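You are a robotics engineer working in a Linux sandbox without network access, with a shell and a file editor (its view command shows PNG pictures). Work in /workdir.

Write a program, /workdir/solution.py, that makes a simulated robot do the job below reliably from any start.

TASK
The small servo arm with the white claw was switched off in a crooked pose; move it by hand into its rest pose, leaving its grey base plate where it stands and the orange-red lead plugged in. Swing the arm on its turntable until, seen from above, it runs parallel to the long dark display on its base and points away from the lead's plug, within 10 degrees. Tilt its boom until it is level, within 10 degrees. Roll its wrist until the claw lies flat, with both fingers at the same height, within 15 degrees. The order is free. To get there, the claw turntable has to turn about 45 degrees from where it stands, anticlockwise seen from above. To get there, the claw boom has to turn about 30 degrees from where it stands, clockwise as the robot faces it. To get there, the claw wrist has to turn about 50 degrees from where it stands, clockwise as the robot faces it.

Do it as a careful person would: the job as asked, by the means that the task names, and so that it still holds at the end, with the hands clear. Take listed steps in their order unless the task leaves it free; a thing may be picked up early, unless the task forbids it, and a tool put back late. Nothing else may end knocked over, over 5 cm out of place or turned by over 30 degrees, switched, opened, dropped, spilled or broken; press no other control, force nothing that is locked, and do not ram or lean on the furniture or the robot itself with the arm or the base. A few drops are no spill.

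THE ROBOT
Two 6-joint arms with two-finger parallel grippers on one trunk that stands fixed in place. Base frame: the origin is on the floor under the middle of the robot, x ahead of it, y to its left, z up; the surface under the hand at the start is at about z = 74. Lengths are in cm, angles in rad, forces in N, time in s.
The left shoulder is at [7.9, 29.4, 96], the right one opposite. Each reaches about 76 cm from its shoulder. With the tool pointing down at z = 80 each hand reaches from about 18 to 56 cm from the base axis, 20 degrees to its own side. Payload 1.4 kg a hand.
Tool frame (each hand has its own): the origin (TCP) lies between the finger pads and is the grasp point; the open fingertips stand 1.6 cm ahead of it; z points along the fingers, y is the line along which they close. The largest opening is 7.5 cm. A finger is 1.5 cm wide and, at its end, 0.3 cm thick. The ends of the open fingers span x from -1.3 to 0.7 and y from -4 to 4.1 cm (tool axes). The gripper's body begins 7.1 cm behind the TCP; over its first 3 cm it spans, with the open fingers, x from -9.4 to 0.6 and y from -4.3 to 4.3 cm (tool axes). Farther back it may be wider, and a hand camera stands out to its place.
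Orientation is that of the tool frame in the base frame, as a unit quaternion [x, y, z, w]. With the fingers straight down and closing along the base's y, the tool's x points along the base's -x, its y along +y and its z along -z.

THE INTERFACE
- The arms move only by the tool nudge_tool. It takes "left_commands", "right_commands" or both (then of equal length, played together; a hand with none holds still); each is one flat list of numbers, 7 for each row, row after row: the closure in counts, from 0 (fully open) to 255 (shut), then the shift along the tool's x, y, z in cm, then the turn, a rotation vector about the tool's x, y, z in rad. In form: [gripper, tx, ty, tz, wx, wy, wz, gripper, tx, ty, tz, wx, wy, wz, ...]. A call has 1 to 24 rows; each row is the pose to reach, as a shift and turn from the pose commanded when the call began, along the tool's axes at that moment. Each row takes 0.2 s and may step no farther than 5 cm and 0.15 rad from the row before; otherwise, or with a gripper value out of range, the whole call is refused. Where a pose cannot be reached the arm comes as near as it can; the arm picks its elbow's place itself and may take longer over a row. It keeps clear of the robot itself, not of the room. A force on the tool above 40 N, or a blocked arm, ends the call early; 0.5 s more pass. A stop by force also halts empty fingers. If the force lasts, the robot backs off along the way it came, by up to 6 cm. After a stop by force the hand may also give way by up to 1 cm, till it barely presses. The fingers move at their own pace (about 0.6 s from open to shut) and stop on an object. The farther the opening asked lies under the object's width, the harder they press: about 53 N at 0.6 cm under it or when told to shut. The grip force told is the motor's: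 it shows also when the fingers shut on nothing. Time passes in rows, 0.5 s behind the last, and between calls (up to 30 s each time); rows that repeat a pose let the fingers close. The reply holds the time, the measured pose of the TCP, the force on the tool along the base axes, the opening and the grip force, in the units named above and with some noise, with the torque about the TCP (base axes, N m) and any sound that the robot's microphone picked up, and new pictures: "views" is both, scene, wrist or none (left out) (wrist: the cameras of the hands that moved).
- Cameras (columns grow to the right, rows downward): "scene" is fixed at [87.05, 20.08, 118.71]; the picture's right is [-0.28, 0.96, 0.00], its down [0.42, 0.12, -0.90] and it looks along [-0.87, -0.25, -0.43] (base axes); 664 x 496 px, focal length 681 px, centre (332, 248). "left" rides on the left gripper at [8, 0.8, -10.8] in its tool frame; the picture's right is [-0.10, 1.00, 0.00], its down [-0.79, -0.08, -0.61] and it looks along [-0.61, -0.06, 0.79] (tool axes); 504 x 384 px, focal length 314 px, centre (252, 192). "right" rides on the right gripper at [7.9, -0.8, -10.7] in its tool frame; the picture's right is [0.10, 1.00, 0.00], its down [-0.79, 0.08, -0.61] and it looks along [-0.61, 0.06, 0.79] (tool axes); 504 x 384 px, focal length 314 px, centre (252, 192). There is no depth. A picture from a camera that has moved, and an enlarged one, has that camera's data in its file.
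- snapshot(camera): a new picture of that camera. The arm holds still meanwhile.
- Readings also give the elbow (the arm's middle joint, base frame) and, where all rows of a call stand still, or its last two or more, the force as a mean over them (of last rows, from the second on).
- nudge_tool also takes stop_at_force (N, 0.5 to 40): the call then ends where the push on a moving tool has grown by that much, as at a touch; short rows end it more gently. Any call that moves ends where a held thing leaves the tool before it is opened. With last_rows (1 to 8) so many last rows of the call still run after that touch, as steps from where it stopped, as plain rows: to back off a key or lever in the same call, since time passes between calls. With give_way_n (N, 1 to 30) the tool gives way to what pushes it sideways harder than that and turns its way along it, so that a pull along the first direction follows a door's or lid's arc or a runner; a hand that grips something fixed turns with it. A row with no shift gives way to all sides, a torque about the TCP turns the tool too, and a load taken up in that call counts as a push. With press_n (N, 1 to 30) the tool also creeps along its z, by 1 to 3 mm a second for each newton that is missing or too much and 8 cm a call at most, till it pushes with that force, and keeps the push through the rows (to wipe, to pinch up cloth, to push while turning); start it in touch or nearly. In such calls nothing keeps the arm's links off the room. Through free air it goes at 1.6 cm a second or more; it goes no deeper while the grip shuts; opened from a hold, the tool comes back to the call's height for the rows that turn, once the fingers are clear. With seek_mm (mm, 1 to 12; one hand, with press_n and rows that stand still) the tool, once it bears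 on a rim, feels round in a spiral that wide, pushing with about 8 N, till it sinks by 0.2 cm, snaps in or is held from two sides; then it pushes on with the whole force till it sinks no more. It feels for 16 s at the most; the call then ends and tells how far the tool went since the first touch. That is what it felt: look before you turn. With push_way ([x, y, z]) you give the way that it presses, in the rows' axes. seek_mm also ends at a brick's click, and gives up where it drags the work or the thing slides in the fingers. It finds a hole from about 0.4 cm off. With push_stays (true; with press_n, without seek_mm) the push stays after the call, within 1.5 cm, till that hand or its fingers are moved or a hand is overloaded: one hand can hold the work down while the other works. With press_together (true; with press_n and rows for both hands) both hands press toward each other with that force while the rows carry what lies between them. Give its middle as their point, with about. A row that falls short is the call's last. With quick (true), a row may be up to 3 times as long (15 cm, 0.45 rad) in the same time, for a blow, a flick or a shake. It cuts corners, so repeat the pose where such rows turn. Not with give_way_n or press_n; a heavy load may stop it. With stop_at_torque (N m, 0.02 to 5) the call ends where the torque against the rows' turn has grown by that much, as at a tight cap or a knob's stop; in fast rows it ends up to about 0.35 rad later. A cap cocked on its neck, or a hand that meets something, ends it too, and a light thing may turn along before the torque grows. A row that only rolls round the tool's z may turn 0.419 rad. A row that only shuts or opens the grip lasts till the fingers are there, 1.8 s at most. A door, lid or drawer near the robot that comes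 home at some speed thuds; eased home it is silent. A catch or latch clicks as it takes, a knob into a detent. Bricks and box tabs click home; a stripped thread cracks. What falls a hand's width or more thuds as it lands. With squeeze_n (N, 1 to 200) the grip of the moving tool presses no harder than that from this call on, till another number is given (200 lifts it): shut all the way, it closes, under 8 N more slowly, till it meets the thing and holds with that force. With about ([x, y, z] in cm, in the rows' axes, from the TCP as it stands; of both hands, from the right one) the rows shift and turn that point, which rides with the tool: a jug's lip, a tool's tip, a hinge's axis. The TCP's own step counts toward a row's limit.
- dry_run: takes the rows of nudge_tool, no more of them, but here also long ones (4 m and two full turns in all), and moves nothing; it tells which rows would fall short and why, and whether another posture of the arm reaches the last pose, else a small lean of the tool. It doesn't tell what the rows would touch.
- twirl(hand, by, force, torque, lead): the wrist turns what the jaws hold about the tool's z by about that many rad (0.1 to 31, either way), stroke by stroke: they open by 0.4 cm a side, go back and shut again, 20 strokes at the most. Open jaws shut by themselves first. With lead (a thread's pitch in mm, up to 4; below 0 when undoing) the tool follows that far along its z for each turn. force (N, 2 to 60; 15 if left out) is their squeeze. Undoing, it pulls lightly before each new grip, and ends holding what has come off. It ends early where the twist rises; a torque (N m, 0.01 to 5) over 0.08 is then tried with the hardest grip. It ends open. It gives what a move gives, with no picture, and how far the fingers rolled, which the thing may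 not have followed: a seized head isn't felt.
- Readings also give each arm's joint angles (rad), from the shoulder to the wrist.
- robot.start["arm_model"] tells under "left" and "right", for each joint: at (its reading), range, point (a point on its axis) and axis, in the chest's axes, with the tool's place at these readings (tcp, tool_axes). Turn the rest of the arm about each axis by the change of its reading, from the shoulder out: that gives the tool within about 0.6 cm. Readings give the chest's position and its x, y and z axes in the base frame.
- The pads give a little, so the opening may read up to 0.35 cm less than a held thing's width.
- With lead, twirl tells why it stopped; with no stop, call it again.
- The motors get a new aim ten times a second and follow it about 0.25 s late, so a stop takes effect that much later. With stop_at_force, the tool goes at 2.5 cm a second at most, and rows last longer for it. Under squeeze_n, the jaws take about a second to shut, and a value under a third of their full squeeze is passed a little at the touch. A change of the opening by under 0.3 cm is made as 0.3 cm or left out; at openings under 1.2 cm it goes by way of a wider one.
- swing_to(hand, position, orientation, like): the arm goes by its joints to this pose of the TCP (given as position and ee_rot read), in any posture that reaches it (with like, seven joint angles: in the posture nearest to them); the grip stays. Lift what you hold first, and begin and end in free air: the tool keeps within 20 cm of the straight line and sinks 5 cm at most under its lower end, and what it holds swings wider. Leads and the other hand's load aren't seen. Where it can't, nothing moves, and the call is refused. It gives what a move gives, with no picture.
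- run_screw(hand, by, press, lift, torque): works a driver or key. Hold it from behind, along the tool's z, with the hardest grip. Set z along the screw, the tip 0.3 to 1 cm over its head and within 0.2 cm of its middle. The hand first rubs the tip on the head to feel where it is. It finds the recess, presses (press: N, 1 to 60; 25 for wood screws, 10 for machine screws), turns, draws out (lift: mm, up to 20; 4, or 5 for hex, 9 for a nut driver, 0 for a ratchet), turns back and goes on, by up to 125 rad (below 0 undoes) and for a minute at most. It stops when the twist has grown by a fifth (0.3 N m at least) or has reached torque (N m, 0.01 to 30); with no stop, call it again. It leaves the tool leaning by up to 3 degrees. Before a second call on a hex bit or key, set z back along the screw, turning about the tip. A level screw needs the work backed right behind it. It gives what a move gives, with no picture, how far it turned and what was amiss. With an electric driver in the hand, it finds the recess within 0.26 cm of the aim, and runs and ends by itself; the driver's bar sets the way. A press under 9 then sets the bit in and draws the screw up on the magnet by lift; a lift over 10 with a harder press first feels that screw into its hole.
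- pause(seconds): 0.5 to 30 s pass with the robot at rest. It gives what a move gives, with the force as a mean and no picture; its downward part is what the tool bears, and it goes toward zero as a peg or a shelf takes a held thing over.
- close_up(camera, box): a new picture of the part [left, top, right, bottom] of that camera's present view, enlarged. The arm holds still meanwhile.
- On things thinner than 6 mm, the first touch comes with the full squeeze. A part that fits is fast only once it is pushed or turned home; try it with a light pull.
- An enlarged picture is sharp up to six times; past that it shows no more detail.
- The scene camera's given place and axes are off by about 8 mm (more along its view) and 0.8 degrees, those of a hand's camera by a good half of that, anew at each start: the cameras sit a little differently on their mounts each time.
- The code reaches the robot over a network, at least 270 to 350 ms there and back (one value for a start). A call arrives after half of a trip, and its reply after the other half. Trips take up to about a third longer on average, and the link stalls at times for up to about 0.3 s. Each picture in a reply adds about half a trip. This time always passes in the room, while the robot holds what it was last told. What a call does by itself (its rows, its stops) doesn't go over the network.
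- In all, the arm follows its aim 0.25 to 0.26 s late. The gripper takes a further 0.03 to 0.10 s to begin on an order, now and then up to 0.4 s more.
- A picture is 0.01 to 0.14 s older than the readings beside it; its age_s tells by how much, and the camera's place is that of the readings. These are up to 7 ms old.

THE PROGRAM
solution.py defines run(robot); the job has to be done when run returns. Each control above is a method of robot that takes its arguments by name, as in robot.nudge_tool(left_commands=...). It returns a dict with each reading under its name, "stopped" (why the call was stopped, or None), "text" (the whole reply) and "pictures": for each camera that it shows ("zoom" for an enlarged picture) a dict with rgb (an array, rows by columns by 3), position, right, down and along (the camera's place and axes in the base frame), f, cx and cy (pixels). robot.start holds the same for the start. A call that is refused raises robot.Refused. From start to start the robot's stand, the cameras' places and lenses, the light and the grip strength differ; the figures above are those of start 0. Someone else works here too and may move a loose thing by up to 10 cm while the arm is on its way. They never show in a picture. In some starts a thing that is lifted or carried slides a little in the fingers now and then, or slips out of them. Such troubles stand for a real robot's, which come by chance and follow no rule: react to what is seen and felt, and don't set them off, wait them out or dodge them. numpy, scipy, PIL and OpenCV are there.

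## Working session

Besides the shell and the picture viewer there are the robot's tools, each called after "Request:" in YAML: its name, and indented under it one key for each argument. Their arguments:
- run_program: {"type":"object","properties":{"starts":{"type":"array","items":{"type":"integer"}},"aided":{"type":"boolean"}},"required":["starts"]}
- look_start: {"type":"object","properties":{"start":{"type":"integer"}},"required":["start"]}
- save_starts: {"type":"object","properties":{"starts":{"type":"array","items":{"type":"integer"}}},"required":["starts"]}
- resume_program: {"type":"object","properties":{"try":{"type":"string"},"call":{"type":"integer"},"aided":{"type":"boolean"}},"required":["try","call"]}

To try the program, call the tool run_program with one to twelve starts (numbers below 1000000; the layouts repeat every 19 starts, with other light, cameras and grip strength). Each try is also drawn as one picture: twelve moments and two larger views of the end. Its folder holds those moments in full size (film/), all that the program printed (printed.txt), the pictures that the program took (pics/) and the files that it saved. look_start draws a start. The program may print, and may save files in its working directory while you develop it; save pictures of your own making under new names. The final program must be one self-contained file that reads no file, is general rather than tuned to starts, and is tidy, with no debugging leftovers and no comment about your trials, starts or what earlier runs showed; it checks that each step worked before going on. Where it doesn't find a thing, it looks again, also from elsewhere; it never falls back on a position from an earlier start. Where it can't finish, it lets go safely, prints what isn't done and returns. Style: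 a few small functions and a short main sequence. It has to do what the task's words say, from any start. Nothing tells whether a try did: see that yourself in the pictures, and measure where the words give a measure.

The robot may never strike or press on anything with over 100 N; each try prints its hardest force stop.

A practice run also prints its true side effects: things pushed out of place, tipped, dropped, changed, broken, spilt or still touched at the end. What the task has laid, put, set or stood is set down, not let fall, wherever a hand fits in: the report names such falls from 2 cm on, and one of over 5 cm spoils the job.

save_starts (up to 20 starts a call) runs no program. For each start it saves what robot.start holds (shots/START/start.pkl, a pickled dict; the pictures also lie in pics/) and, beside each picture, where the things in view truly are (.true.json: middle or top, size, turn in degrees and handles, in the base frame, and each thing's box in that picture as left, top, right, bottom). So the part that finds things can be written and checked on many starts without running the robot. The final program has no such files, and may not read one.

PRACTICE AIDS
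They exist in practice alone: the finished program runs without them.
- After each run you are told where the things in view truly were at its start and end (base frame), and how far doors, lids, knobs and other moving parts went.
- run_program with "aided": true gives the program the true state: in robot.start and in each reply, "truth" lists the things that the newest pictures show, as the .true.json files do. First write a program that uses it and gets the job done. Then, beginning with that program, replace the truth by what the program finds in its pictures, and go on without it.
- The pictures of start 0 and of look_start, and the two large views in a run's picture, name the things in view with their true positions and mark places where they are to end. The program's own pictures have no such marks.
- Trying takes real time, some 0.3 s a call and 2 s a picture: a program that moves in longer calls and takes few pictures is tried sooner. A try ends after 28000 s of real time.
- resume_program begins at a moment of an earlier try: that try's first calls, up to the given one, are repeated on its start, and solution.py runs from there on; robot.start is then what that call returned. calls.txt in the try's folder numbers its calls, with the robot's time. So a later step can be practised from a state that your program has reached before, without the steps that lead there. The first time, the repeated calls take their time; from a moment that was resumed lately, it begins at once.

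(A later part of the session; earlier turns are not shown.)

Request:
run_program:
  starts: [2001,3517,7043,12890,33331,48207,123456,271828,314159,577215,700001,865432]

```text
start 2001: the program ran to its end; ended at 60 s after 39 calls; force stops 0; side effects: none; picture: runs/017_start2001/film.png
truly, at the start (base frame, cm): claw turntable middle [44.7, 5.2, 81.5], turned to -45.0 degrees (shut -75.0, open 75.0); claw boom middle [41.5, 2.8, 84.9], turned to 29.9 degrees (shut -25.0, open 50.0); claw wrist middle [38.8, -1.9, 86.6], turned to 50.0 degrees (shut -75.0, open 75.0); claw thumb middle [37.9, -3.7, 91.0], turned to 17.5 degrees (shut 0.0, open 35.0); claw finger middle [35.0, -3.0, 88.3], turned to 17.5 degrees (shut 0.0, open 35.0); servo claw rig middle [45.0, 5.0, 76.5], turned -90.0 degrees; roll knob middle [49.4, 34.4, 76.9], turned to -0.0 degrees (shut -150.0, open 150.0); pan knob middle [47.4, 36.9, 76.9], turned to 0.0 degrees (shut -150.0, open 150.0); knob board middle [52.2, 33.7, 76.0], turned -52.0 degrees
truly, at the end (base frame, cm): claw turntable middle [44.6, 5.0, 81.5], turned to -0.2 degrees (shut -75.0, open 75.0); claw boom middle [44.1, 0.3, 82.5], turned to -1.8 degrees (shut -25.0, open 50.0); claw wrist middle [44.3, -5.0, 81.2], turned to -3.8 degrees (shut -75.0, open 75.0); claw finger middle [43.0, -8.9, 82.5], turned to 17.5 degrees (shut 0.0, open 35.0); claw thumb middle [46.9, -8.9, 82.3], turned to 17.5 degrees (shut 0.0, open 35.0); servo lead rig plug middle [47.1, 10.2, 76.2], turned -90.0 degrees; knob board middle [52.2, 33.7, 76.0], turned -52.0 degrees; servo claw rig middle [45.0, 5.0, 76.5], turned -90.0 degrees; crocodile clip middle [55.0, 41.2, 80.0], turned -142.0 degrees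; claw wire middle [56.6, 39.4, 79.8]; crocodile clip middle [60.9, 33.8, 79.3], turned -142.0 degrees; tilt wire middle [59.9, 38.0, 80.1]; servo lead middle [60.1, 26.6, 76.0]; weight disc middle [59.9, 41.3, 76.8], turned -102.0 degrees; breadboard middle [63.4, 42.1, 80.6], turned -142.0 degrees; test cube middle [65.0, -28.5, 74.8], turned -78.0 degrees
truly, parts that move: claw turntable turns from -75 (shut) to 75 (open) degrees: -45 at the start, -46 to -0.2 on the way, -0.2 at the end; claw boom turns from -25 (shut) to 50 (open) degrees: 29.9 at the start, -1.8 to 29.9 on the way, -1.8 at the end; claw wrist turns from -75 (shut) to 75 (open) degrees: 50 at the start, -3.8 to 50 on the way, -3.8 at the end; claw thumb turns from 0 (shut) to 35 (open) degrees: 17.5 at the start, 17.5 to 17.5 on the way, 17.5 at the end; claw finger turns from 0 (shut) to 35 (open) degrees: 17.5 at the start, 17.5 to 17.5 on the way, 17.5 at the end; roll knob turns from -150 (shut) to 150 (open) degrees: -0 at the start, -0 to -0 on the way, -0 at the end; pan knob turns from -150 (shut) to 150 (open) degrees: 0 at the start, 0 to 0 on the way, 0 at the end; tilt knob turns from -150 (shut) to 150 (open) degrees: -50 at the start, -50 to -50 on the way, -50 at the end
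Done: the turntable is 0.2 degrees from rest.
Done: the boom is 1.9 degrees from rest.
Done: the wrist is 3.6 degrees from rest.

start 3517: the program ran to its end; ended at 71 s after 53 calls; force stops 0; side effects: none; picture: runs/017_start3517/film.png
truly, at the start (base frame, cm): claw turntable middle [49.7, 5.2, 81.5], turned to -45.0 degrees (shut -75.0, open 75.0); claw boom middle [46.5, 2.8, 84.9], turned to 29.9 degrees (shut -25.0, open 50.0); claw wrist middle [43.8, -1.9, 86.6], turned to 50.0 degrees (shut -75.0, open 75.0); claw finger middle [40.0, -3.0, 88.3], turned to 17.5 degrees (shut 0.0, open 35.0); claw thumb middle [42.9, -3.7, 91.0], turned to 17.5 degrees (shut 0.0, open 35.0); servo claw rig middle [50.0, 5.0, 76.5], turned -90.0 degrees; servo lead rig plug middle [52.1, 10.2, 76.2], turned -90.0 degrees; pan knob middle [52.4, 36.9, 76.9], turned to 0.0 degrees (shut -150.0, open 150.0); knob board middle [57.2, 33.7, 76.0], turned -52.0 degrees; servo lead middle [65.1, 26.6, 76.0]
truly, at the end (base frame, cm): claw turntable middle [49.6, 5.0, 81.5], turned to 0.4 degrees (shut -75.0, open 75.0); claw boom middle [49.1, 0.3, 82.4], turned to -2.3 degrees (shut -25.0, open 50.0); claw wrist middle [49.4, -5.0, 81.1], turned to -0.5 degrees (shut -75.0, open 75.0); claw finger middle [48.1, -8.9, 82.3], turned to 17.5 degrees (shut 0.0, open 35.0); claw thumb middle [52.1, -8.9, 82.3], turned to 17.5 degrees (shut 0.0, open 35.0); servo lead rig plug middle [52.1, 10.2, 76.2], turned -90.0 degrees; knob board middle [57.2, 33.7, 76.0], turned -52.0 degrees; servo claw rig middle [50.0, 5.0, 76.5], turned -90.0 degrees; crocodile clip middle [60.0, 41.2, 80.0], turned -142.0 degrees; claw wire middle [61.6, 39.4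, 79.8]; pan wire middle [60.5, 41.5, 79.4]; crocodile clip middle [65.9, 33.8, 79.3], turned -142.0 degrees; tilt wire middle [64.9, 38.0, 80.1]; servo lead middle [65.1, 26.6, 76.0]; weight disc middle [64.9, 41.3, 76.8], turned -102.0 degrees
truly, parts that move: claw turntable turns from -75 (shut) to 75 (open) degrees: -45 at the start, -45.6 to 0.4 on the way, 0.4 at the end; claw boom turns from -25 (shut) to 50 (open) degrees: 29.9 at the start, -4.9 to 29.9 on the way, -2.3 at the end; claw wrist turns from -75 (shut) to 75 (open) degrees: 50 at the start, -4.9 to 50 on the way, -0.5 at the end; claw finger turns from 0 (shut) to 35 (open) degrees: 17.5 at the start, 17.5 to 17.5 on the way, 17.5 at the end; claw thumb turns from 0 (shut) to 35 (open) degrees: 17.5 at the start, 17.5 to 17.5 on the way, 17.5 at the end; pan knob turns from -150 (shut) to 150 (open) degrees: 0 at the start, 0 to 0 on the way, 0 at the end; roll knob turns from -150 (shut) to 150 (open) degrees: -0 at the start, -0 to -0 on the way, -0 at the end; tilt knob turns from -150 (shut) to 150 (open) degrees: -50 at the start, -50 to -50 on the way, -50 at the end
Done: the turntable is 0.5 degrees from rest.
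Done: the boom is 2.1 degrees from rest.
Done: the wrist is 0.1 degrees from rest.

start 7043: the program ran to its end; ended at 70 s after 46 calls; force stops 0; side effects: none; picture: runs/017_start7043/film.png
truly, at the start (base frame, cm): claw turntable middle [49.7, 5.3, 81.5], turned to -45.0 degrees (shut -75.0, open 75.0); claw boom middle [46.5, 2.8, 84.9], turned to 29.9 degrees (shut -25.0, open 50.0); claw wrist middle [43.8, -1.9, 86.6], turned to 50.0 degrees (shut -75.0, open 75.0); claw finger middle [40.0, -2.9, 88.3], turned to 17.5 degrees (shut 0.0, open 35.0); claw thumb middle [42.9, -3.7, 91.0], turned to 17.5 degrees (shut 0.0, open 35.0); servo lead rig plug middle [52.1, 10.2, 76.2], turned -90.0 degrees; servo claw rig middle [50.0, 5.0, 76.5], turned -90.0 degrees; roll knob middle [54.4, 34.4, 76.9], turned to -0.0 degrees (shut -150.0, open 150.0); pan knob middle [52.4, 36.9, 76.9], turned to 0.0 degrees (shut -150.0, open 150.0); tilt knob middle [56.3, 31.9, 76.9], turned to -50.0 degrees (shut -150.0, open 150.0); claw knob middle [58.3, 29.4, 76.9], turned to 0.0 degrees (shut -150.0, open 150.0); knob board middle [57.2, 33.7, 76.0], turned -52.0 degrees
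truly, at the end (base frame, cm): claw turntable middle [49.6, 5.0, 81.5], turned to 0.0 degrees (shut -75.0, open 75.0); claw boom middle [49.1, 0.3, 82.5], turned to -0.7 degrees (shut -25.0, open 50.0); claw wrist middle [49.3, -5.0, 81.4], turned to -2.5 degrees (shut -75.0, open 75.0); claw finger middle [48.0, -8.9, 82.8], turned to 17.5 degrees (shut 0.0, open 35.0); claw thumb middle [52.0, -8.9, 82.6], turned to 17.5 degrees (shut 0.0, open 35.0); servo lead rig plug middle [52.1, 10.2, 76.2], turned -90.0 degrees; knob board middle [57.2, 33.7, 76.0], turned -52.0 degrees; servo claw rig middle [50.0, 5.0, 76.5], turned -90.0 degrees; crocodile clip middle [60.0, 41.2, 80.0], turned -142.0 degrees; claw wire middle [61.6, 39.4, 79.8]; pan wire middle [60.5, 41.5, 79.4]; crocodile clip middle [65.8, 33.8, 79.3], turned -142.0 degrees; servo lead middle [65.1, 26.6, 76.0]; weight disc middle [64.8, 41.3, 76.8], turned -102.0 degrees
truly, parts that move: claw turntable turns from -75 (shut) to 75 (open) degrees: -45 at the start, -45.3 to -0 on the way, 0 at the end; claw boom turns from -25 (shut) to 50 (open) degrees: 29.9 at the start, -2.9 to 29.9 on the way, -0.7 at the end; claw wrist turns from -75 (shut) to 75 (open) degrees: 50 at the start, -6.4 to 50 on the way, -2.5 at the end; claw finger turns from 0 (shut) to 35 (open) degrees: 17.5 at the start, 17.5 to 17.5 on the way, 17.5 at the end; claw thumb turns from 0 (shut) to 35 (open) degrees: 17.5 at the start, 17.5 to 17.5 on the way, 17.5 at the end; roll knob turns from -150 (shut) to 150 (open) degrees: -0 at the start, -0 to -0 on the way, -0 at the end; pan knob turns from -150 (shut) to 150 (open) degrees: 0 at the start, 0 to 0 on the way, 0 at the end; tilt knob turns from -150 (shut) to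 150 (open) degrees: -50 at the start, -50 to -50 on the way, -50 at the end
Done: the turntable is 0.5 degrees from rest.
Done: the boom is 0.1 degrees from rest.
Done: the wrist is 2.0 degrees from rest.

start 12890: the program ran to its end; ended at 69 s after 46 calls; force stops 0; side effects: none; picture: runs/017_start12890/film.png
truly, at the start (base frame, cm): claw turntable middle [49.7, 5.2, 81.5], turned to -45.0 degrees (shut -75.0, open 75.0); claw boom middle [46.5, 2.8, 84.9], turned to 29.9 degrees (shut -25.0, open 50.0); claw wrist middle [43.8, -1.9, 86.6], turned to 50.0 degrees (shut -75.0, open 75.0); claw finger middle [40.0, -3.0, 88.3], turned to 17.5 degrees (shut 0.0, open 35.0); claw thumb middle [42.9, -3.7, 91.0], turned to 17.5 degrees (shut 0.0, open 35.0); servo lead rig plug middle [52.1, 10.2, 76.2], turned -90.0 degrees; servo claw rig middle [50.0, 5.0, 76.5], turned -90.0 degrees; pan knob middle [52.4, 36.9, 76.9], turned to 0.0 degrees (shut -150.0, open 150.0); claw knob middle [58.3, 29.4, 76.9], turned to 0.0 degrees (shut -150.0, open 150.0); knob board middle [57.2, 33.7, 76.0], turned -52.0 degrees; servo lead middle [65.1, 26.6, 76.0]; pan wire middle [60.5, 41.5, 79.4]; weight disc middle [64.9, 41.3, 76.8], turned -102.0 degrees
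truly, at the end (base frame, cm): claw turntable middle [49.6, 5.0, 81.5], turned to 0.7 degrees (shut -75.0, open 75.0); claw boom middle [49.1, 0.3, 82.6], turned to 0.2 degrees (shut -25.0, open 50.0); claw wrist middle [49.5, -5.0, 81.5], turned to -1.1 degrees (shut -75.0, open 75.0); claw finger middle [48.2, -8.9, 82.9], turned to 17.5 degrees (shut 0.0, open 35.0); claw thumb middle [52.2, -8.9, 82.9], turned to 17.5 degrees (shut 0.0, open 35.0); servo lead rig plug middle [52.1, 10.2, 76.2], turned -90.0 degrees; knob board middle [57.2, 33.7, 76.0], turned -52.0 degrees; servo claw rig middle [50.0, 5.0, 76.5], turned -90.0 degrees; crocodile clip middle [60.0, 41.2, 80.0], turned -142.0 degrees; claw wire middle [61.6, 39.4, 79.8]; pan wire middle [60.5, 41.5, 79.4]; crocodile clip middle [65.9, 33.8, 79.3], turned -142.0 degrees; tilt wire middle [64.9, 38.0, 80.1]; servo lead middle [65.1, 26.6, 76.0]; weight disc middle [64.9, 41.3, 76.8], turned -102.0 degrees
truly, parts that move: claw turntable turns from -75 (shut) to 75 (open) degrees: -45 at the start, -45.9 to 0.7 on the way, 0.7 at the end; claw boom turns from -25 (shut) to 50 (open) degrees: 29.9 at the start, 0.2 to 29.9 on the way, 0.2 at the end; claw wrist turns from -75 (shut) to 75 (open) degrees: 50 at the start, -1.1 to 50 on the way, -1.1 at the end; claw finger turns from 0 (shut) to 35 (open) degrees: 17.5 at the start, 17.5 to 17.5 on the way, 17.5 at the end; claw thumb turns from 0 (shut) to 35 (open) degrees: 17.5 at the start, 17.5 to 17.5 on the way, 17.5 at the end; pan knob turns from -150 (shut) to 150 (open) degrees: 0 at the start, 0 to 0 on the way, 0 at the end; claw knob turns from -150 (shut) to 150 (open) degrees: 0 at the start, 0 to 0 on the way, 0 at the end; roll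 knob turns from -150 (shut) to 150 (open) degrees: -0 at the start, -0 to -0 on the way, -0 at the end
Done: the turntable is 0.9 degrees from rest.
Done: the boom is 0.3 degrees from rest.
Done: the wrist is 0.8 degrees from rest.

start 33331: the program ran to its end; ended at 61 s after 39 calls; force stops 0; side effects: none; picture: runs/017_start33331/film.png
truly, at the start (base frame, cm): claw turntable middle [49.7, 5.2, 81.5], turned to -45.0 degrees (shut -75.0, open 75.0); claw boom middle [46.5, 2.8, 84.9], turned to 29.9 degrees (shut -25.0, open 50.0); claw wrist middle [43.8, -1.9, 86.6], turned to 50.0 degrees (shut -75.0, open 75.0); claw finger middle [40.0, -3.0, 88.3], turned to 17.5 degrees (shut 0.0, open 35.0); claw thumb middle [42.9, -3.7, 91.0], turned to 17.5 degrees (shut 0.0, open 35.0); servo claw rig middle [50.0, 5.0, 76.5], turned -90.0 degrees; servo lead rig plug middle [52.1, 10.2, 76.2], turned -90.0 degrees; roll knob middle [54.4, 34.4, 76.9], turned to -0.0 degrees (shut -150.0, open 150.0); claw knob middle [58.3, 29.4, 76.9], turned to 0.0 degrees (shut -150.0, open 150.0); pan knob middle [52.4, 36.9, 76.9], turned to 0.0 degrees (shut -150.0, open 150.0); knob board middle [57.2, 33.7, 76.0], turned -52.0 degrees; servo lead middle [65.1, 26.6, 76.0]
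truly, at the end (base frame, cm): claw turntable middle [49.6, 5.0, 81.5], turned to 0.2 degrees (shut -75.0, open 75.0); claw boom middle [49.1, 0.3, 82.7], turned to 1.3 degrees (shut -25.0, open 50.0); claw wrist middle [49.5, -5.0, 81.7], turned to 2.0 degrees (shut -75.0, open 75.0); claw finger middle [48.1, -8.9, 83.1], turned to 17.5 degrees (shut 0.0, open 35.0); claw thumb middle [52.0, -8.9, 83.2], turned to 17.5 degrees (shut 0.0, open 35.0); servo lead rig plug middle [52.1, 10.2, 76.2], turned -90.0 degrees; knob board middle [57.2, 33.7, 76.0], turned -52.0 degrees; servo claw rig middle [50.0, 5.0, 76.5], turned -90.0 degrees; crocodile clip middle [60.0, 41.2, 80.0], turned -142.0 degrees; claw wire middle [61.6, 39.4, 79.8]; pan wire middle [60.5, 41.5, 79.4]; crocodile clip middle [65.9, 33.8, 79.3], turned -142.0 degrees; tilt wire middle [64.9, 38.0, 80.1]; servo lead middle [65.1, 26.6, 76.0]; weight disc middle [64.9, 41.3, 76.8], turned -102.0 degrees
truly, parts that move: claw turntable turns from -75 (shut) to 75 (open) degrees: -45 at the start, -45.9 to 0.2 on the way, 0.2 at the end; claw boom turns from -25 (shut) to 50 (open) degrees: 29.9 at the start, 1.3 to 29.9 on the way, 1.3 at the end; claw wrist turns from -75 (shut) to 75 (open) degrees: 50 at the start, 2 to 50 on the way, 2 at the end; claw finger turns from 0 (shut) to 35 (open) degrees: 17.5 at the start, 17.5 to 17.5 on the way, 17.5 at the end; claw thumb turns from 0 (shut) to 35 (open) degrees: 17.5 at the start, 17.5 to 17.5 on the way, 17.5 at the end; roll knob turns from -150 (shut) to 150 (open) degrees: -0 at the start, -0 to -0 on the way, -0 at the end; claw knob turns from -150 (shut) to 150 (open) degrees: 0 at the start, 0 to 0 on the way, 0 at the end; pan knob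 turns from -150 (shut) to 150 (open) degrees: 0 at the start, 0 to 0 on the way, 0 at the end
Done: the turntable is 0.4 degrees from rest.
Done: the boom is 1.4 degrees from rest.
Done: the wrist is 2.3 degrees from rest.

start 48207: the program ran to its end; ended at 67 s after 46 calls; force stops 0; side effects: none; picture: runs/017_start48207/film.png
truly, at the start (base frame, cm): claw turntable middle [49.7, 0.2, 81.5], turned to -45.0 degrees (shut -75.0, open 75.0); claw boom middle [46.5, -2.2, 84.9], turned to 29.9 degrees (shut -25.0, open 50.0); claw wrist middle [43.8, -6.9, 86.6], turned to 50.0 degrees (shut -75.0, open 75.0); claw thumb middle [42.9, -8.7, 91.0], turned to 17.5 degrees (shut 0.0, open 35.0); claw finger middle [40.0, -8.0, 88.3], turned to 17.5 degrees (shut 0.0, open 35.0); servo lead rig plug middle [52.1, 5.2, 76.2], turned -90.0 degrees; servo claw rig middle [50.0, 0.0, 76.5], turned -90.0 degrees; pan knob middle [52.4, 31.9, 76.9], turned to 0.0 degrees (shut -150.0, open 150.0); knob board middle [57.2, 28.7, 76.0], turned -52.0 degrees; servo lead middle [65.1, 21.6, 76.0]; pan wire middle [60.5, 36.5, 79.4]; test cube middle [70.0, -33.5, 74.8], turned -78.0 degrees
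truly, at the end (base frame, cm): claw turntable middle [49.6, 0.0, 81.5], turned to 0.5 degrees (shut -75.0, open 75.0); claw boom middle [49.1, -4.7, 82.5], turned to -0.8 degrees (shut -25.0, open 50.0); claw wrist middle [49.5, -10.0, 81.4], turned to 0.1 degrees (shut -75.0, open 75.0); claw finger middle [48.1, -13.9, 82.7], turned to 17.4 degrees (shut 0.0, open 35.0); claw thumb middle [52.1, -13.9, 82.7], turned to 17.4 degrees (shut 0.0, open 35.0); knob board middle [57.2, 28.7, 76.0], turned -52.0 degrees; crocodile clip middle [60.0, 36.2, 80.0], turned -142.0 degrees; servo lead rig plug middle [52.1, 5.2, 76.2], turned -90.0 degrees; claw wire middle [61.6, 34.4, 79.8]; pan wire middle [60.5, 36.5, 79.4]; servo claw rig middle [50.0, 0.0, 76.5], turned -90.0 degrees; tilt wire middle [64.9, 33.0, 80.1]; crocodile clip middle [65.9, 28.8, 79.3], turned -142.0 degrees; servo lead middle [65.1, 21.6, 76.0]; weight disc middle [64.9, 36.3, 76.8], turned -102.0 degrees; breadboard middle [68.4, 37.1, 80.6], turned -142.0 degrees
truly, parts that move: claw turntable turns from -75 (shut) to 75 (open) degrees: -45 at the start, -45.1 to 2.9 on the way, 0.5 at the end; claw boom turns from -25 (shut) to 50 (open) degrees: 29.9 at the start, -1 to 29.9 on the way, -0.8 at the end; claw wrist turns from -75 (shut) to 75 (open) degrees: 50 at the start, 0 to 50 on the way, 0.1 at the end; claw thumb turns from 0 (shut) to 35 (open) degrees: 17.5 at the start, 17.4 to 17.5 on the way, 17.4 at the end; claw finger turns from 0 (shut) to 35 (open) degrees: 17.5 at the start, 17.4 to 17.5 on the way, 17.4 at the end; pan knob turns from -150 (shut) to 150 (open) degrees: 0 at the start, 0 to 0 on the way, 0 at the end; claw knob turns from -150 (shut) to 150 (open) degrees: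 0 at the start, 0 to 0 on the way, 0 at the end; roll knob turns from -150 (shut) to 150 (open) degrees: -0 at the start, -0 to -0 on the way, -0 at the end
Done: the turntable is 0.8 degrees from rest.
Done: the boom is 0.7 degrees from rest.
Done: the wrist is 0.3 degrees from rest.

start 123456: the program ran to its end; ended at 74 s after 53 calls; force stops 0; side effects: none; picture: runs/017_start123456/film.png
truly, at the start (base frame, cm): claw turntable middle [49.7, 5.2, 81.5], turned to -45.0 degrees (shut -75.0, open 75.0); claw boom middle [46.5, 2.8, 84.9], turned to 29.9 degrees (shut -25.0, open 50.0); claw wrist middle [43.8, -1.9, 86.6], turned to 50.0 degrees (shut -75.0, open 75.0); claw thumb middle [42.9, -3.7, 91.0], turned to 17.5 degrees (shut 0.0, open 35.0); claw finger middle [40.0, -3.0, 88.3], turned to 17.5 degrees (shut 0.0, open 35.0); servo lead rig plug middle [52.1, 10.2, 76.2], turned -90.0 degrees; servo claw rig middle [50.0, 5.0, 76.5], turned -90.0 degrees; knob board middle [57.2, 33.7, 76.0], turned -52.0 degrees; servo lead middle [65.1, 26.6, 76.0]
truly, at the end (base frame, cm): claw turntable middle [49.6, 5.0, 81.5], turned to 1.1 degrees (shut -75.0, open 75.0); claw boom middle [49.2, 0.3, 82.4], turned to -2.4 degrees (shut -25.0, open 50.0); claw wrist middle [49.6, -5.0, 81.1], turned to -1.0 degrees (shut -75.0, open 75.0); claw finger middle [48.3, -8.9, 82.3], turned to 17.5 degrees (shut 0.0, open 35.0); claw thumb middle [52.2, -8.8, 82.2], turned to 17.5 degrees (shut 0.0, open 35.0); servo lead rig plug middle [52.1, 10.2, 76.2], turned -90.0 degrees; knob board middle [57.2, 33.7, 76.0], turned -52.0 degrees; servo claw rig middle [50.0, 5.0, 76.5], turned -90.0 degrees; crocodile clip middle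 [60.0, 41.2, 80.0], turned -142.0 degrees; claw wire middle [61.6, 39.4, 79.8]; pan wire middle [60.5, 41.5, 79.4]; crocodile clip middle [65.9, 33.8, 79.3], turned -142.0 degrees; tilt wire middle [64.9, 38.0, 80.1]; servo lead middle [65.1, 26.6, 76.0]; weight disc middle [64.9, 41.3, 76.8], turned -102.0 degrees
truly, parts that move: claw turntable turns from -75 (shut) to 75 (open) degrees: -45 at the start, -45.9 to 1.1 on the way, 1.1 at the end; claw boom turns from -25 (shut) to 50 (open) degrees: 29.9 at the start, -4.5 to 29.9 on the way, -2.4 at the end; claw wrist turns from -75 (shut) to 75 (open) degrees: 50 at the start, -6.9 to 50 on the way, -1 at the end; claw thumb turns from 0 (shut) to 35 (open) degrees: 17.5 at the start, 17.5 to 17.5 on the way, 17.5 at the end; claw finger turns from 0 (shut) to 35 (open) degrees: 17.5 at the start, 17.5 to 17.5 on the way, 17.5 at the end; pan knob turns from -150 (shut) to 150 (open) degrees: 0 at the start, 0 to 0 on the way, 0 at the end; roll knob turns from -150 (shut) to 150 (open) degrees: -0 at the start, -0 to -0 on the way, -0 at the end; tilt knob turns from -150 (shut) to 150 (open) degrees: -50 at the start, -50 to -50 on the way, -50 at the end
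Done: the turntable is 0.9 degrees from rest.
Done: the boom is 2.2 degrees from rest.
Done: the wrist is 0.7 degrees from rest.

start 271828: the program ran to its end; ended at 62 s after 39 calls; force stops 0; side effects: none; picture: runs/017_start271828/film.png
truly, at the start (base frame, cm): claw turntable middle [49.7, 0.2, 81.5], turned to -45.0 degrees (shut -75.0, open 75.0); claw boom middle [46.5, -2.2, 84.9], turned to 29.9 degrees (shut -25.0, open 50.0); claw wrist middle [43.8, -6.9, 86.6], turned to 50.0 degrees (shut -75.0, open 75.0); claw finger middle [40.0, -8.0, 88.3], turned to 17.5 degrees (shut 0.0, open 35.0); claw thumb middle [42.9, -8.7, 91.0], turned to 17.5 degrees (shut 0.0, open 35.0); servo claw rig middle [50.0, 0.0, 76.5], turned -90.0 degrees; tilt knob middle [56.3, 26.9, 76.9], turned to -50.0 degrees (shut -150.0, open 150.0); claw knob middle [58.3, 24.4, 76.9], turned to 0.0 degrees (shut -150.0, open 150.0); knob board middle [57.2, 28.7, 76.0], turned -52.0 degrees
truly, at the end (base frame, cm): claw turntable middle [49.6, 0.0, 81.5], turned to -0.6 degrees (shut -75.0, open 75.0); claw boom middle [49.0, -4.7, 82.5], turned to -0.9 degrees (shut -25.0, open 50.0); claw wrist middle [49.2, -10.0, 81.4], turned to -1.8 degrees (shut -75.0, open 75.0); claw finger middle [47.9, -13.9, 82.7], turned to 17.5 degrees (shut 0.0, open 35.0); claw thumb middle [51.8, -13.9, 82.6], turned to 17.5 degrees (shut 0.0, open 35.0); knob board middle [57.2, 28.7, 76.0], turned -52.0 degrees; claw knob middle [58.3, 24.4, 76.9], turned to 0.0 degrees (shut -150.0, open 150.0); crocodile clip middle [60.0, 36.2, 80.0], turned -142.0 degrees; servo lead rig plug middle [52.1, 5.2, 76.2], turned -90.0 degrees; claw wire middle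 [61.6, 34.4, 79.8]; pan wire middle [60.5, 36.5, 79.4]; servo claw rig middle [50.0, 0.0, 76.5], turned -90.0 degrees; tilt wire middle [64.9, 33.0, 80.1]; crocodile clip middle [65.9, 28.8, 79.3], turned -142.0 degrees; servo lead middle [65.1, 21.6, 76.0]; weight disc middle [64.9, 36.3, 76.8], turned -102.0 degrees
truly, parts that move: claw turntable turns from -75 (shut) to 75 (open) degrees: -45 at the start, -45.6 to -0.6 on the way, -0.6 at the end; claw boom turns from -25 (shut) to 50 (open) degrees: 29.9 at the start, -0.9 to 29.9 on the way, -0.9 at the end; claw wrist turns from -75 (shut) to 75 (open) degrees: 50 at the start, -1.8 to 50 on the way, -1.8 at the end; claw finger turns from 0 (shut) to 35 (open) degrees: 17.5 at the start, 17.5 to 17.5 on the way, 17.5 at the end; claw thumb turns from 0 (shut) to 35 (open) degrees: 17.5 at the start, 17.5 to 17.5 on the way, 17.5 at the end; tilt knob turns from -150 (shut) to 150 (open) degrees: -50 at the start, -50 to -50 on the way, -50 at the end; claw knob turns from -150 (shut) to 150 (open) degrees: 0 at the start, 0 to 0 on the way, 0 at the end; pan knob turns from -150 (shut) to 150 (open) degrees: 0 at the start, 0 to 0 on the way, 0 at the end
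Done: the turntable is 0.2 degrees from rest.
Done: the boom is 1.1 degrees from rest.
Done: the wrist is 1.5 degrees from rest.

start 314159: the program ran to its end; ended at 67 s after 46 calls; force stops 0; side effects: none; picture: runs/017_start314159/film.png
truly, at the start (base frame, cm): claw turntable middle [49.7, 5.2, 81.5], turned to -45.0 degrees (shut -75.0, open 75.0); claw boom middle [46.5, 2.8, 84.9], turned to 29.9 degrees (shut -25.0, open 50.0); claw wrist middle [43.8, -1.9, 86.6], turned to 50.0 degrees (shut -75.0, open 75.0); claw finger middle [40.0, -3.0, 88.3], turned to 17.5 degrees (shut 0.0, open 35.0); claw thumb middle [42.9, -3.7, 91.0], turned to 17.5 degrees (shut 0.0, open 35.0); servo lead rig plug middle [52.1, 10.2, 76.2], turned -90.0 degrees; servo claw rig middle [50.0, 5.0, 76.5], turned -90.0 degrees; pan knob middle [52.4, 36.9, 76.9], turned to 0.0 degrees (shut -150.0, open 150.0); knob board middle [57.2, 33.7, 76.0], turned -52.0 degrees; servo lead middle [65.1, 26.6, 76.0]; pan wire middle [60.5, 41.5, 79.4]
truly, at the end (base frame, cm): claw turntable middle [49.6, 5.0, 81.5], turned to 0.6 degrees (shut -75.0, open 75.0); claw boom middle [49.1, 0.3, 82.5], turned to -0.7 degrees (shut -25.0, open 50.0); claw wrist middle [49.5, -5.0, 81.4], turned to -1.8 degrees (shut -75.0, open 75.0); claw finger middle [48.2, -8.9, 82.7], turned to 17.5 degrees (shut 0.0, open 35.0); claw thumb middle [52.1, -8.9, 82.6], turned to 17.5 degrees (shut 0.0, open 35.0); servo lead rig plug middle [52.1, 10.2, 76.2], turned -90.0 degrees; knob board middle [57.2, 33.7, 76.0], turned -52.0 degrees; servo claw rig middle [50.0, 5.0, 76.5], turned -90.0 degrees; crocodile clip middle [60.0, 41.2, 80.0], turned -142.0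 degrees; claw wire middle [61.6, 39.4, 79.8]; pan wire middle [60.5, 41.5, 79.4]; crocodile clip middle [65.9, 33.8, 79.3], turned -142.0 degrees; servo lead middle [65.1, 26.6, 76.0]; weight disc middle [64.9, 41.3, 76.8], turned -102.0 degrees; stripboard middle [52.5, -54.5, 74.8], turned -84.0 degrees
truly, parts that move: claw turntable turns from -75 (shut) to 75 (open) degrees: -45 at the start, -45.8 to 0.6 on the way, 0.6 at the end; claw boom turns from -25 (shut) to 50 (open) degrees: 29.9 at the start, -2.9 to 29.9 on the way, -0.7 at the end; claw wrist turns from -75 (shut) to 75 (open) degrees: 50 at the start, -6.9 to 50 on the way, -1.8 at the end; claw finger turns from 0 (shut) to 35 (open) degrees: 17.5 at the start, 17.5 to 17.5 on the way, 17.5 at the end; claw thumb turns from 0 (shut) to 35 (open) degrees: 17.5 at the start, 17.5 to 17.5 on the way, 17.5 at the end; pan knob turns from -150 (shut) to 150 (open) degrees: 0 at the start, 0 to 0 on the way, 0 at the end; roll knob turns from -150 (shut) to 150 (open) degrees: -0 at the start, -0 to -0 on the way, -0 at the end; tilt knob turns from -150 (shut) to 150 (open) degrees: -50 at the start, -50 to -50 on the way, -50 at the end
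Done: the turntable is 0.5 degrees from rest.
Done: the boom is 0.4 degrees from rest.
Done: the wrist is 1.4 degrees from rest.

start 577215: the program ran to its end; ended at 63 s after 39 calls; force stops 0; side effects: none; picture: runs/017_start577215/film.png
truly, at the start (base frame, cm): claw turntable middle [49.7, 0.2, 81.5], turned to -45.0 degrees (shut -75.0, open 75.0); claw boom middle [46.5, -2.2, 84.9], turned to 29.9 degrees (shut -25.0, open 50.0); claw wrist middle [43.8, -6.9, 86.6], turned to 50.0 degrees (shut -75.0, open 75.0); claw finger middle [40.0, -8.0, 88.3], turned to 17.5 degrees (shut 0.0, open 35.0); claw thumb middle [42.9, -8.7, 91.0], turned to 17.5 degrees (shut 0.0, open 35.0); servo lead rig plug middle [52.1, 5.2, 76.2], turned -90.0 degrees; servo claw rig middle [50.0, 0.0, 76.5], turned -90.0 degrees; claw knob middle [58.3, 24.4, 76.9], turned to 0.0 degrees (shut -150.0, open 150.0); knob board middle [57.2, 28.7, 76.0], turned -52.0 degrees; servo lead middle [65.1, 21.6, 76.0]; crocodile clip middle [65.9, 28.8, 79.3], turned -142.0 degrees
truly, at the end (base frame, cm): claw turntable middle [49.6, 0.0, 81.5], turned to 1.1 degrees (shut -75.0, open 75.0); claw boom middle [49.2, -4.7, 82.6], turned to 0.1 degrees (shut -25.0, open 50.0); claw wrist middle [49.6, -10.0, 81.5], turned to 1.5 degrees (shut -75.0, open 75.0); claw finger middle [48.3, -13.9, 82.8], turned to 17.5 degrees (shut 0.0, open 35.0); claw thumb middle [52.2, -13.8, 82.9], turned to 17.5 degrees (shut 0.0, open 35.0); tilt knob middle [56.3, 26.9, 76.9], turned to -50.0 degrees (shut -150.0, open 150.0); knob board middle [57.2, 28.7, 76.0], turned -52.0 degrees; claw knob middle [58.3, 24.4, 76.9], turned to 0.0 degrees (shut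 -150.0, open 150.0); crocodile clip middle [60.0, 36.2, 80.0], turned -142.0 degrees; claw wire middle [61.6, 34.4, 79.8]; pan wire middle [60.5, 36.5, 79.4]; servo lead rig plug middle [52.1, 5.2, 76.2], turned -90.0 degrees; tilt wire middle [64.9, 33.0, 80.1]; servo claw rig middle [50.0, 0.0, 76.5], turned -90.0 degrees; crocodile clip middle [65.9, 28.8, 79.3], turned -142.0 degrees; servo lead middle [65.1, 21.6, 76.0]
truly, parts that move: claw turntable turns from -75 (shut) to 75 (open) degrees: -45 at the start, -45 to 1.1 on the way, 1.1 at the end; claw boom turns from -25 (shut) to 50 (open) degrees: 29.9 at the start, 0.1 to 29.9 on the way, 0.1 at the end; claw wrist turns from -75 (shut) to 75 (open) degrees: 50 at the start, 1.5 to 50 on the way, 1.5 at the end; claw finger turns from 0 (shut) to 35 (open) degrees: 17.5 at the start, 17.5 to 17.5 on the way, 17.5 at the end; claw thumb turns from 0 (shut) to 35 (open) degrees: 17.5 at the start, 17.5 to 17.5 on the way, 17.5 at the end; claw knob turns from -150 (shut) to 150 (open) degrees: 0 at the start, 0 to 0 on the way, 0 at the end; tilt knob turns from -150 (shut) to 150 (open) degrees: -50 at the start, -50 to -50 on the way, -50 at the end; pan knob turns from -150 (shut) to 150 (open) degrees: 0 at the start, 0 to 0 on the way, 0 at the end
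Done: the turntable is 1.4 degrees from rest.
Done: the boom is 0.1 degrees from rest.
Done: the wrist is 1.8 degrees from rest.

start 700001: the program ran to its end; ended at 71 s after 53 calls; force stops 0; side effects: none; picture: runs/017_start700001/film.png
truly, at the start (base frame, cm): claw turntable middle [44.7, 5.2, 81.5], turned to -45.0 degrees (shut -75.0, open 75.0); claw boom middle [41.5, 2.8, 84.9], turned to 29.9 degrees (shut -25.0, open 50.0); claw wrist middle [38.8, -1.9, 86.6], turned to 50.0 degrees (shut -75.0, open 75.0); claw thumb middle [37.9, -3.7, 91.0], turned to 17.5 degrees (shut 0.0, open 35.0); claw finger middle [35.0, -3.0, 88.3], turned to 17.5 degrees (shut 0.0, open 35.0); servo lead rig plug middle [47.1, 10.2, 76.2], turned -90.0 degrees; servo claw rig middle [45.0, 5.0, 76.5], turned -90.0 degrees; tilt knob middle [51.4, 31.9, 76.9], turned to -50.0 degrees (shut -150.0, open 150.0); roll knob middle [49.4, 34.4, 76.9], turned to -0.0 degrees (shut -150.0, open 150.0); pan knob middle [47.4, 36.9, 76.9], turned to 0.0 degrees (shut -150.0, open 150.0); knob board middle [52.2, 33.7, 76.0], turned -52.0 degrees; servo lead middle [60.1, 26.6, 76.0]; claw wire middle [56.6, 39.4, 79.8]; pan wire middle [55.5, 41.5, 79.4]; tilt wire middle [59.9, 38.0, 80.1]; test cube middle [65.0, -28.5, 74.8], turned -78.0 degrees
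truly, at the end (base frame, cm): claw turntable middle [44.6, 5.0, 81.5], turned to 0.4 degrees (shut -75.0, open 75.0); claw boom middle [44.1, 0.3, 82.6], turned to -0.1 degrees (shut -25.0, open 50.0); claw wrist middle [44.4, -5.0, 81.5], turned to -0.6 degrees (shut -75.0, open 75.0); claw finger middle [43.1, -8.9, 82.8], turned to 17.5 degrees (shut 0.0, open 35.0); claw thumb middle [47.1, -8.9, 82.8], turned to 17.5 degrees (shut 0.0, open 35.0); servo lead rig plug middle [47.1, 10.2, 76.2], turned -90.0 degrees; knob board middle [52.2, 33.7, 76.0], turned -52.0 degrees; servo claw rig middle [45.0, 5.0, 76.5], turned -90.0 degrees; crocodile clip middle [55.0, 41.2, 80.0], turned -142.0 degrees; claw wire middle [56.6, 39.4, 79.8]; pan wire middle [55.5, 41.5, 79.4]; crocodile clip middle [60.9, 33.8, 79.3], turned -142.0 degrees; tilt wire middle [59.9, 38.0, 80.1]; servo lead middle [60.1, 26.6, 76.0]; weight disc middle [59.9, 41.3, 76.8], turned -102.0 degrees; test cube middle [65.0, -28.5, 74.8], turned -78.0 degrees
truly, parts that move: claw turntable turns from -75 (shut) to 75 (open) degrees: -45 at the start, -46 to 0.4 on the way, 0.4 at the end; claw boom turns from -25 (shut) to 50 (open) degrees: 29.9 at the start, -5.3 to 29.9 on the way, -0.1 at the end; claw wrist turns from -75 (shut) to 75 (open) degrees: 50 at the start, -7.3 to 50 on the way, -0.6 at the end; claw thumb turns from 0 (shut) to 35 (open) degrees: 17.5 at the start, 17.5 to 17.5 on the way, 17.5 at the end; claw finger turns from 0 (shut) to 35 (open) degrees: 17.5 at the start, 17.5 to 17.5 on the way, 17.5 at the end; tilt knob turns from -150 (shut) to 150 (open) degrees: -50 at the start, -50 to -50 on the way, -50 at the end; roll knob turns from -150 (shut) to 150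 (open) degrees: -0 at the start, -0 to -0 on the way, -0 at the end; pan knob turns from -150 (shut) to 150 (open) degrees: 0 at the start, 0 to 0 on the way, 0 at the end
Done: the turntable is 0.9 degrees from rest.
Done: the boom is 0.3 degrees from rest.
Done: the wrist is 0.1 degrees from rest.

start 865432: the program ran to its end; ended at 65 s after 46 calls; force stops 0; side effects: none; picture: runs/017_start865432/film.png
truly, at the start (base frame, cm): claw turntable middle [49.7, 0.2, 81.5], turned to -45.0 degrees (shut -75.0, open 75.0); claw boom middle [46.5, -2.2, 84.9], turned to 29.9 degrees (shut -25.0, open 50.0); claw wrist middle [43.8, -6.9, 86.6], turned to 50.0 degrees (shut -75.0, open 75.0); claw thumb middle [42.9, -8.7, 91.0], turned to 17.5 degrees (shut 0.0, open 35.0); claw finger middle [40.0, -8.0, 88.3], turned to 17.5 degrees (shut 0.0, open 35.0); servo lead rig plug middle [52.1, 5.2, 76.2], turned -90.0 degrees; servo claw rig middle [50.0, 0.0, 76.5], turned -90.0 degrees; claw knob middle [58.3, 24.4, 76.9], turned to 0.0 degrees (shut -150.0, open 150.0); knob board middle [57.2, 28.7, 76.0], turned -52.0 degrees; servo lead middle [65.1, 21.6, 76.0]; test cube middle [70.0, -33.5, 74.8], turned -78.0 degrees
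truly, at the end (base frame, cm): claw turntable middle [49.6, 0.0, 81.5], turned to 0.4 degrees (shut -75.0, open 75.0); claw boom middle [49.1, -4.7, 82.4], turned to -2.2 degrees (shut -25.0, open 50.0); claw wrist middle [49.4, -10.0, 81.1], turned to -1.3 degrees (shut -75.0, open 75.0); claw finger middle [48.1, -13.9, 82.4], turned to 17.5 degrees (shut 0.0, open 35.0); claw thumb middle [52.1, -13.9, 82.3], turned to 17.5 degrees (shut 0.0, open 35.0); knob board middle [57.2, 28.7, 76.0], turned -52.0 degrees; crocodile clip middle [60.0, 36.2, 80.0], turned -142.0 degrees; servo lead rig plug middle [52.1, 5.2, 76.2], turned -90.0 degrees; claw wire middle [61.6, 34.4, 79.8]; pan wire middle [60.5, 36.5, 79.4]; servo claw rig middle [50.0, 0.0, 76.5], turned -90.0 degrees; tilt wire middle [64.9, 33.0, 80.1]; crocodile clip middle [65.9, 28.8, 79.3], turned -142.0 degrees; servo lead middle [65.1, 21.6, 76.0]; weight disc middle [64.9, 36.3, 76.8], turned -102.0 degrees; breadboard middle [68.4, 37.1, 80.6], turned -142.0 degrees
truly, parts that move: claw turntable turns from -75 (shut) to 75 (open) degrees: -45 at the start, -45.6 to 0.4 on the way, 0.4 at the end; claw boom turns from -25 (shut) to 50 (open) degrees: 29.9 at the start, -2.5 to 29.9 on the way, -2.2 at the end; claw wrist turns from -75 (shut) to 75 (open) degrees: 50 at the start, -1.3 to 50 on the way, -1.3 at the end; claw thumb turns from 0 (shut) to 35 (open) degrees: 17.5 at the start, 17.5 to 17.5 on the way, 17.5 at the end; claw finger turns from 0 (shut) to 35 (open) degrees: 17.5 at the start, 17.5 to 17.5 on the way, 17.5 at the end; claw knob turns from -150 (shut) to 150 (open) degrees: 0 at the start, 0 to 0 on the way, 0 at the end; pan knob turns from -150 (shut) to 150 (open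) degrees: 0 at the start, 0 to 0 on the way, 0 at the end; roll knob turns from -150 (shut) to 150 (open) degrees: -0 at the start, -0 to -0 on the way, -0 at the end
Done: the turntable is 0.6 degrees from rest.
Done: the boom is 2.2 degrees from rest.
Done: the wrist is 0.7 degrees from rest.
```

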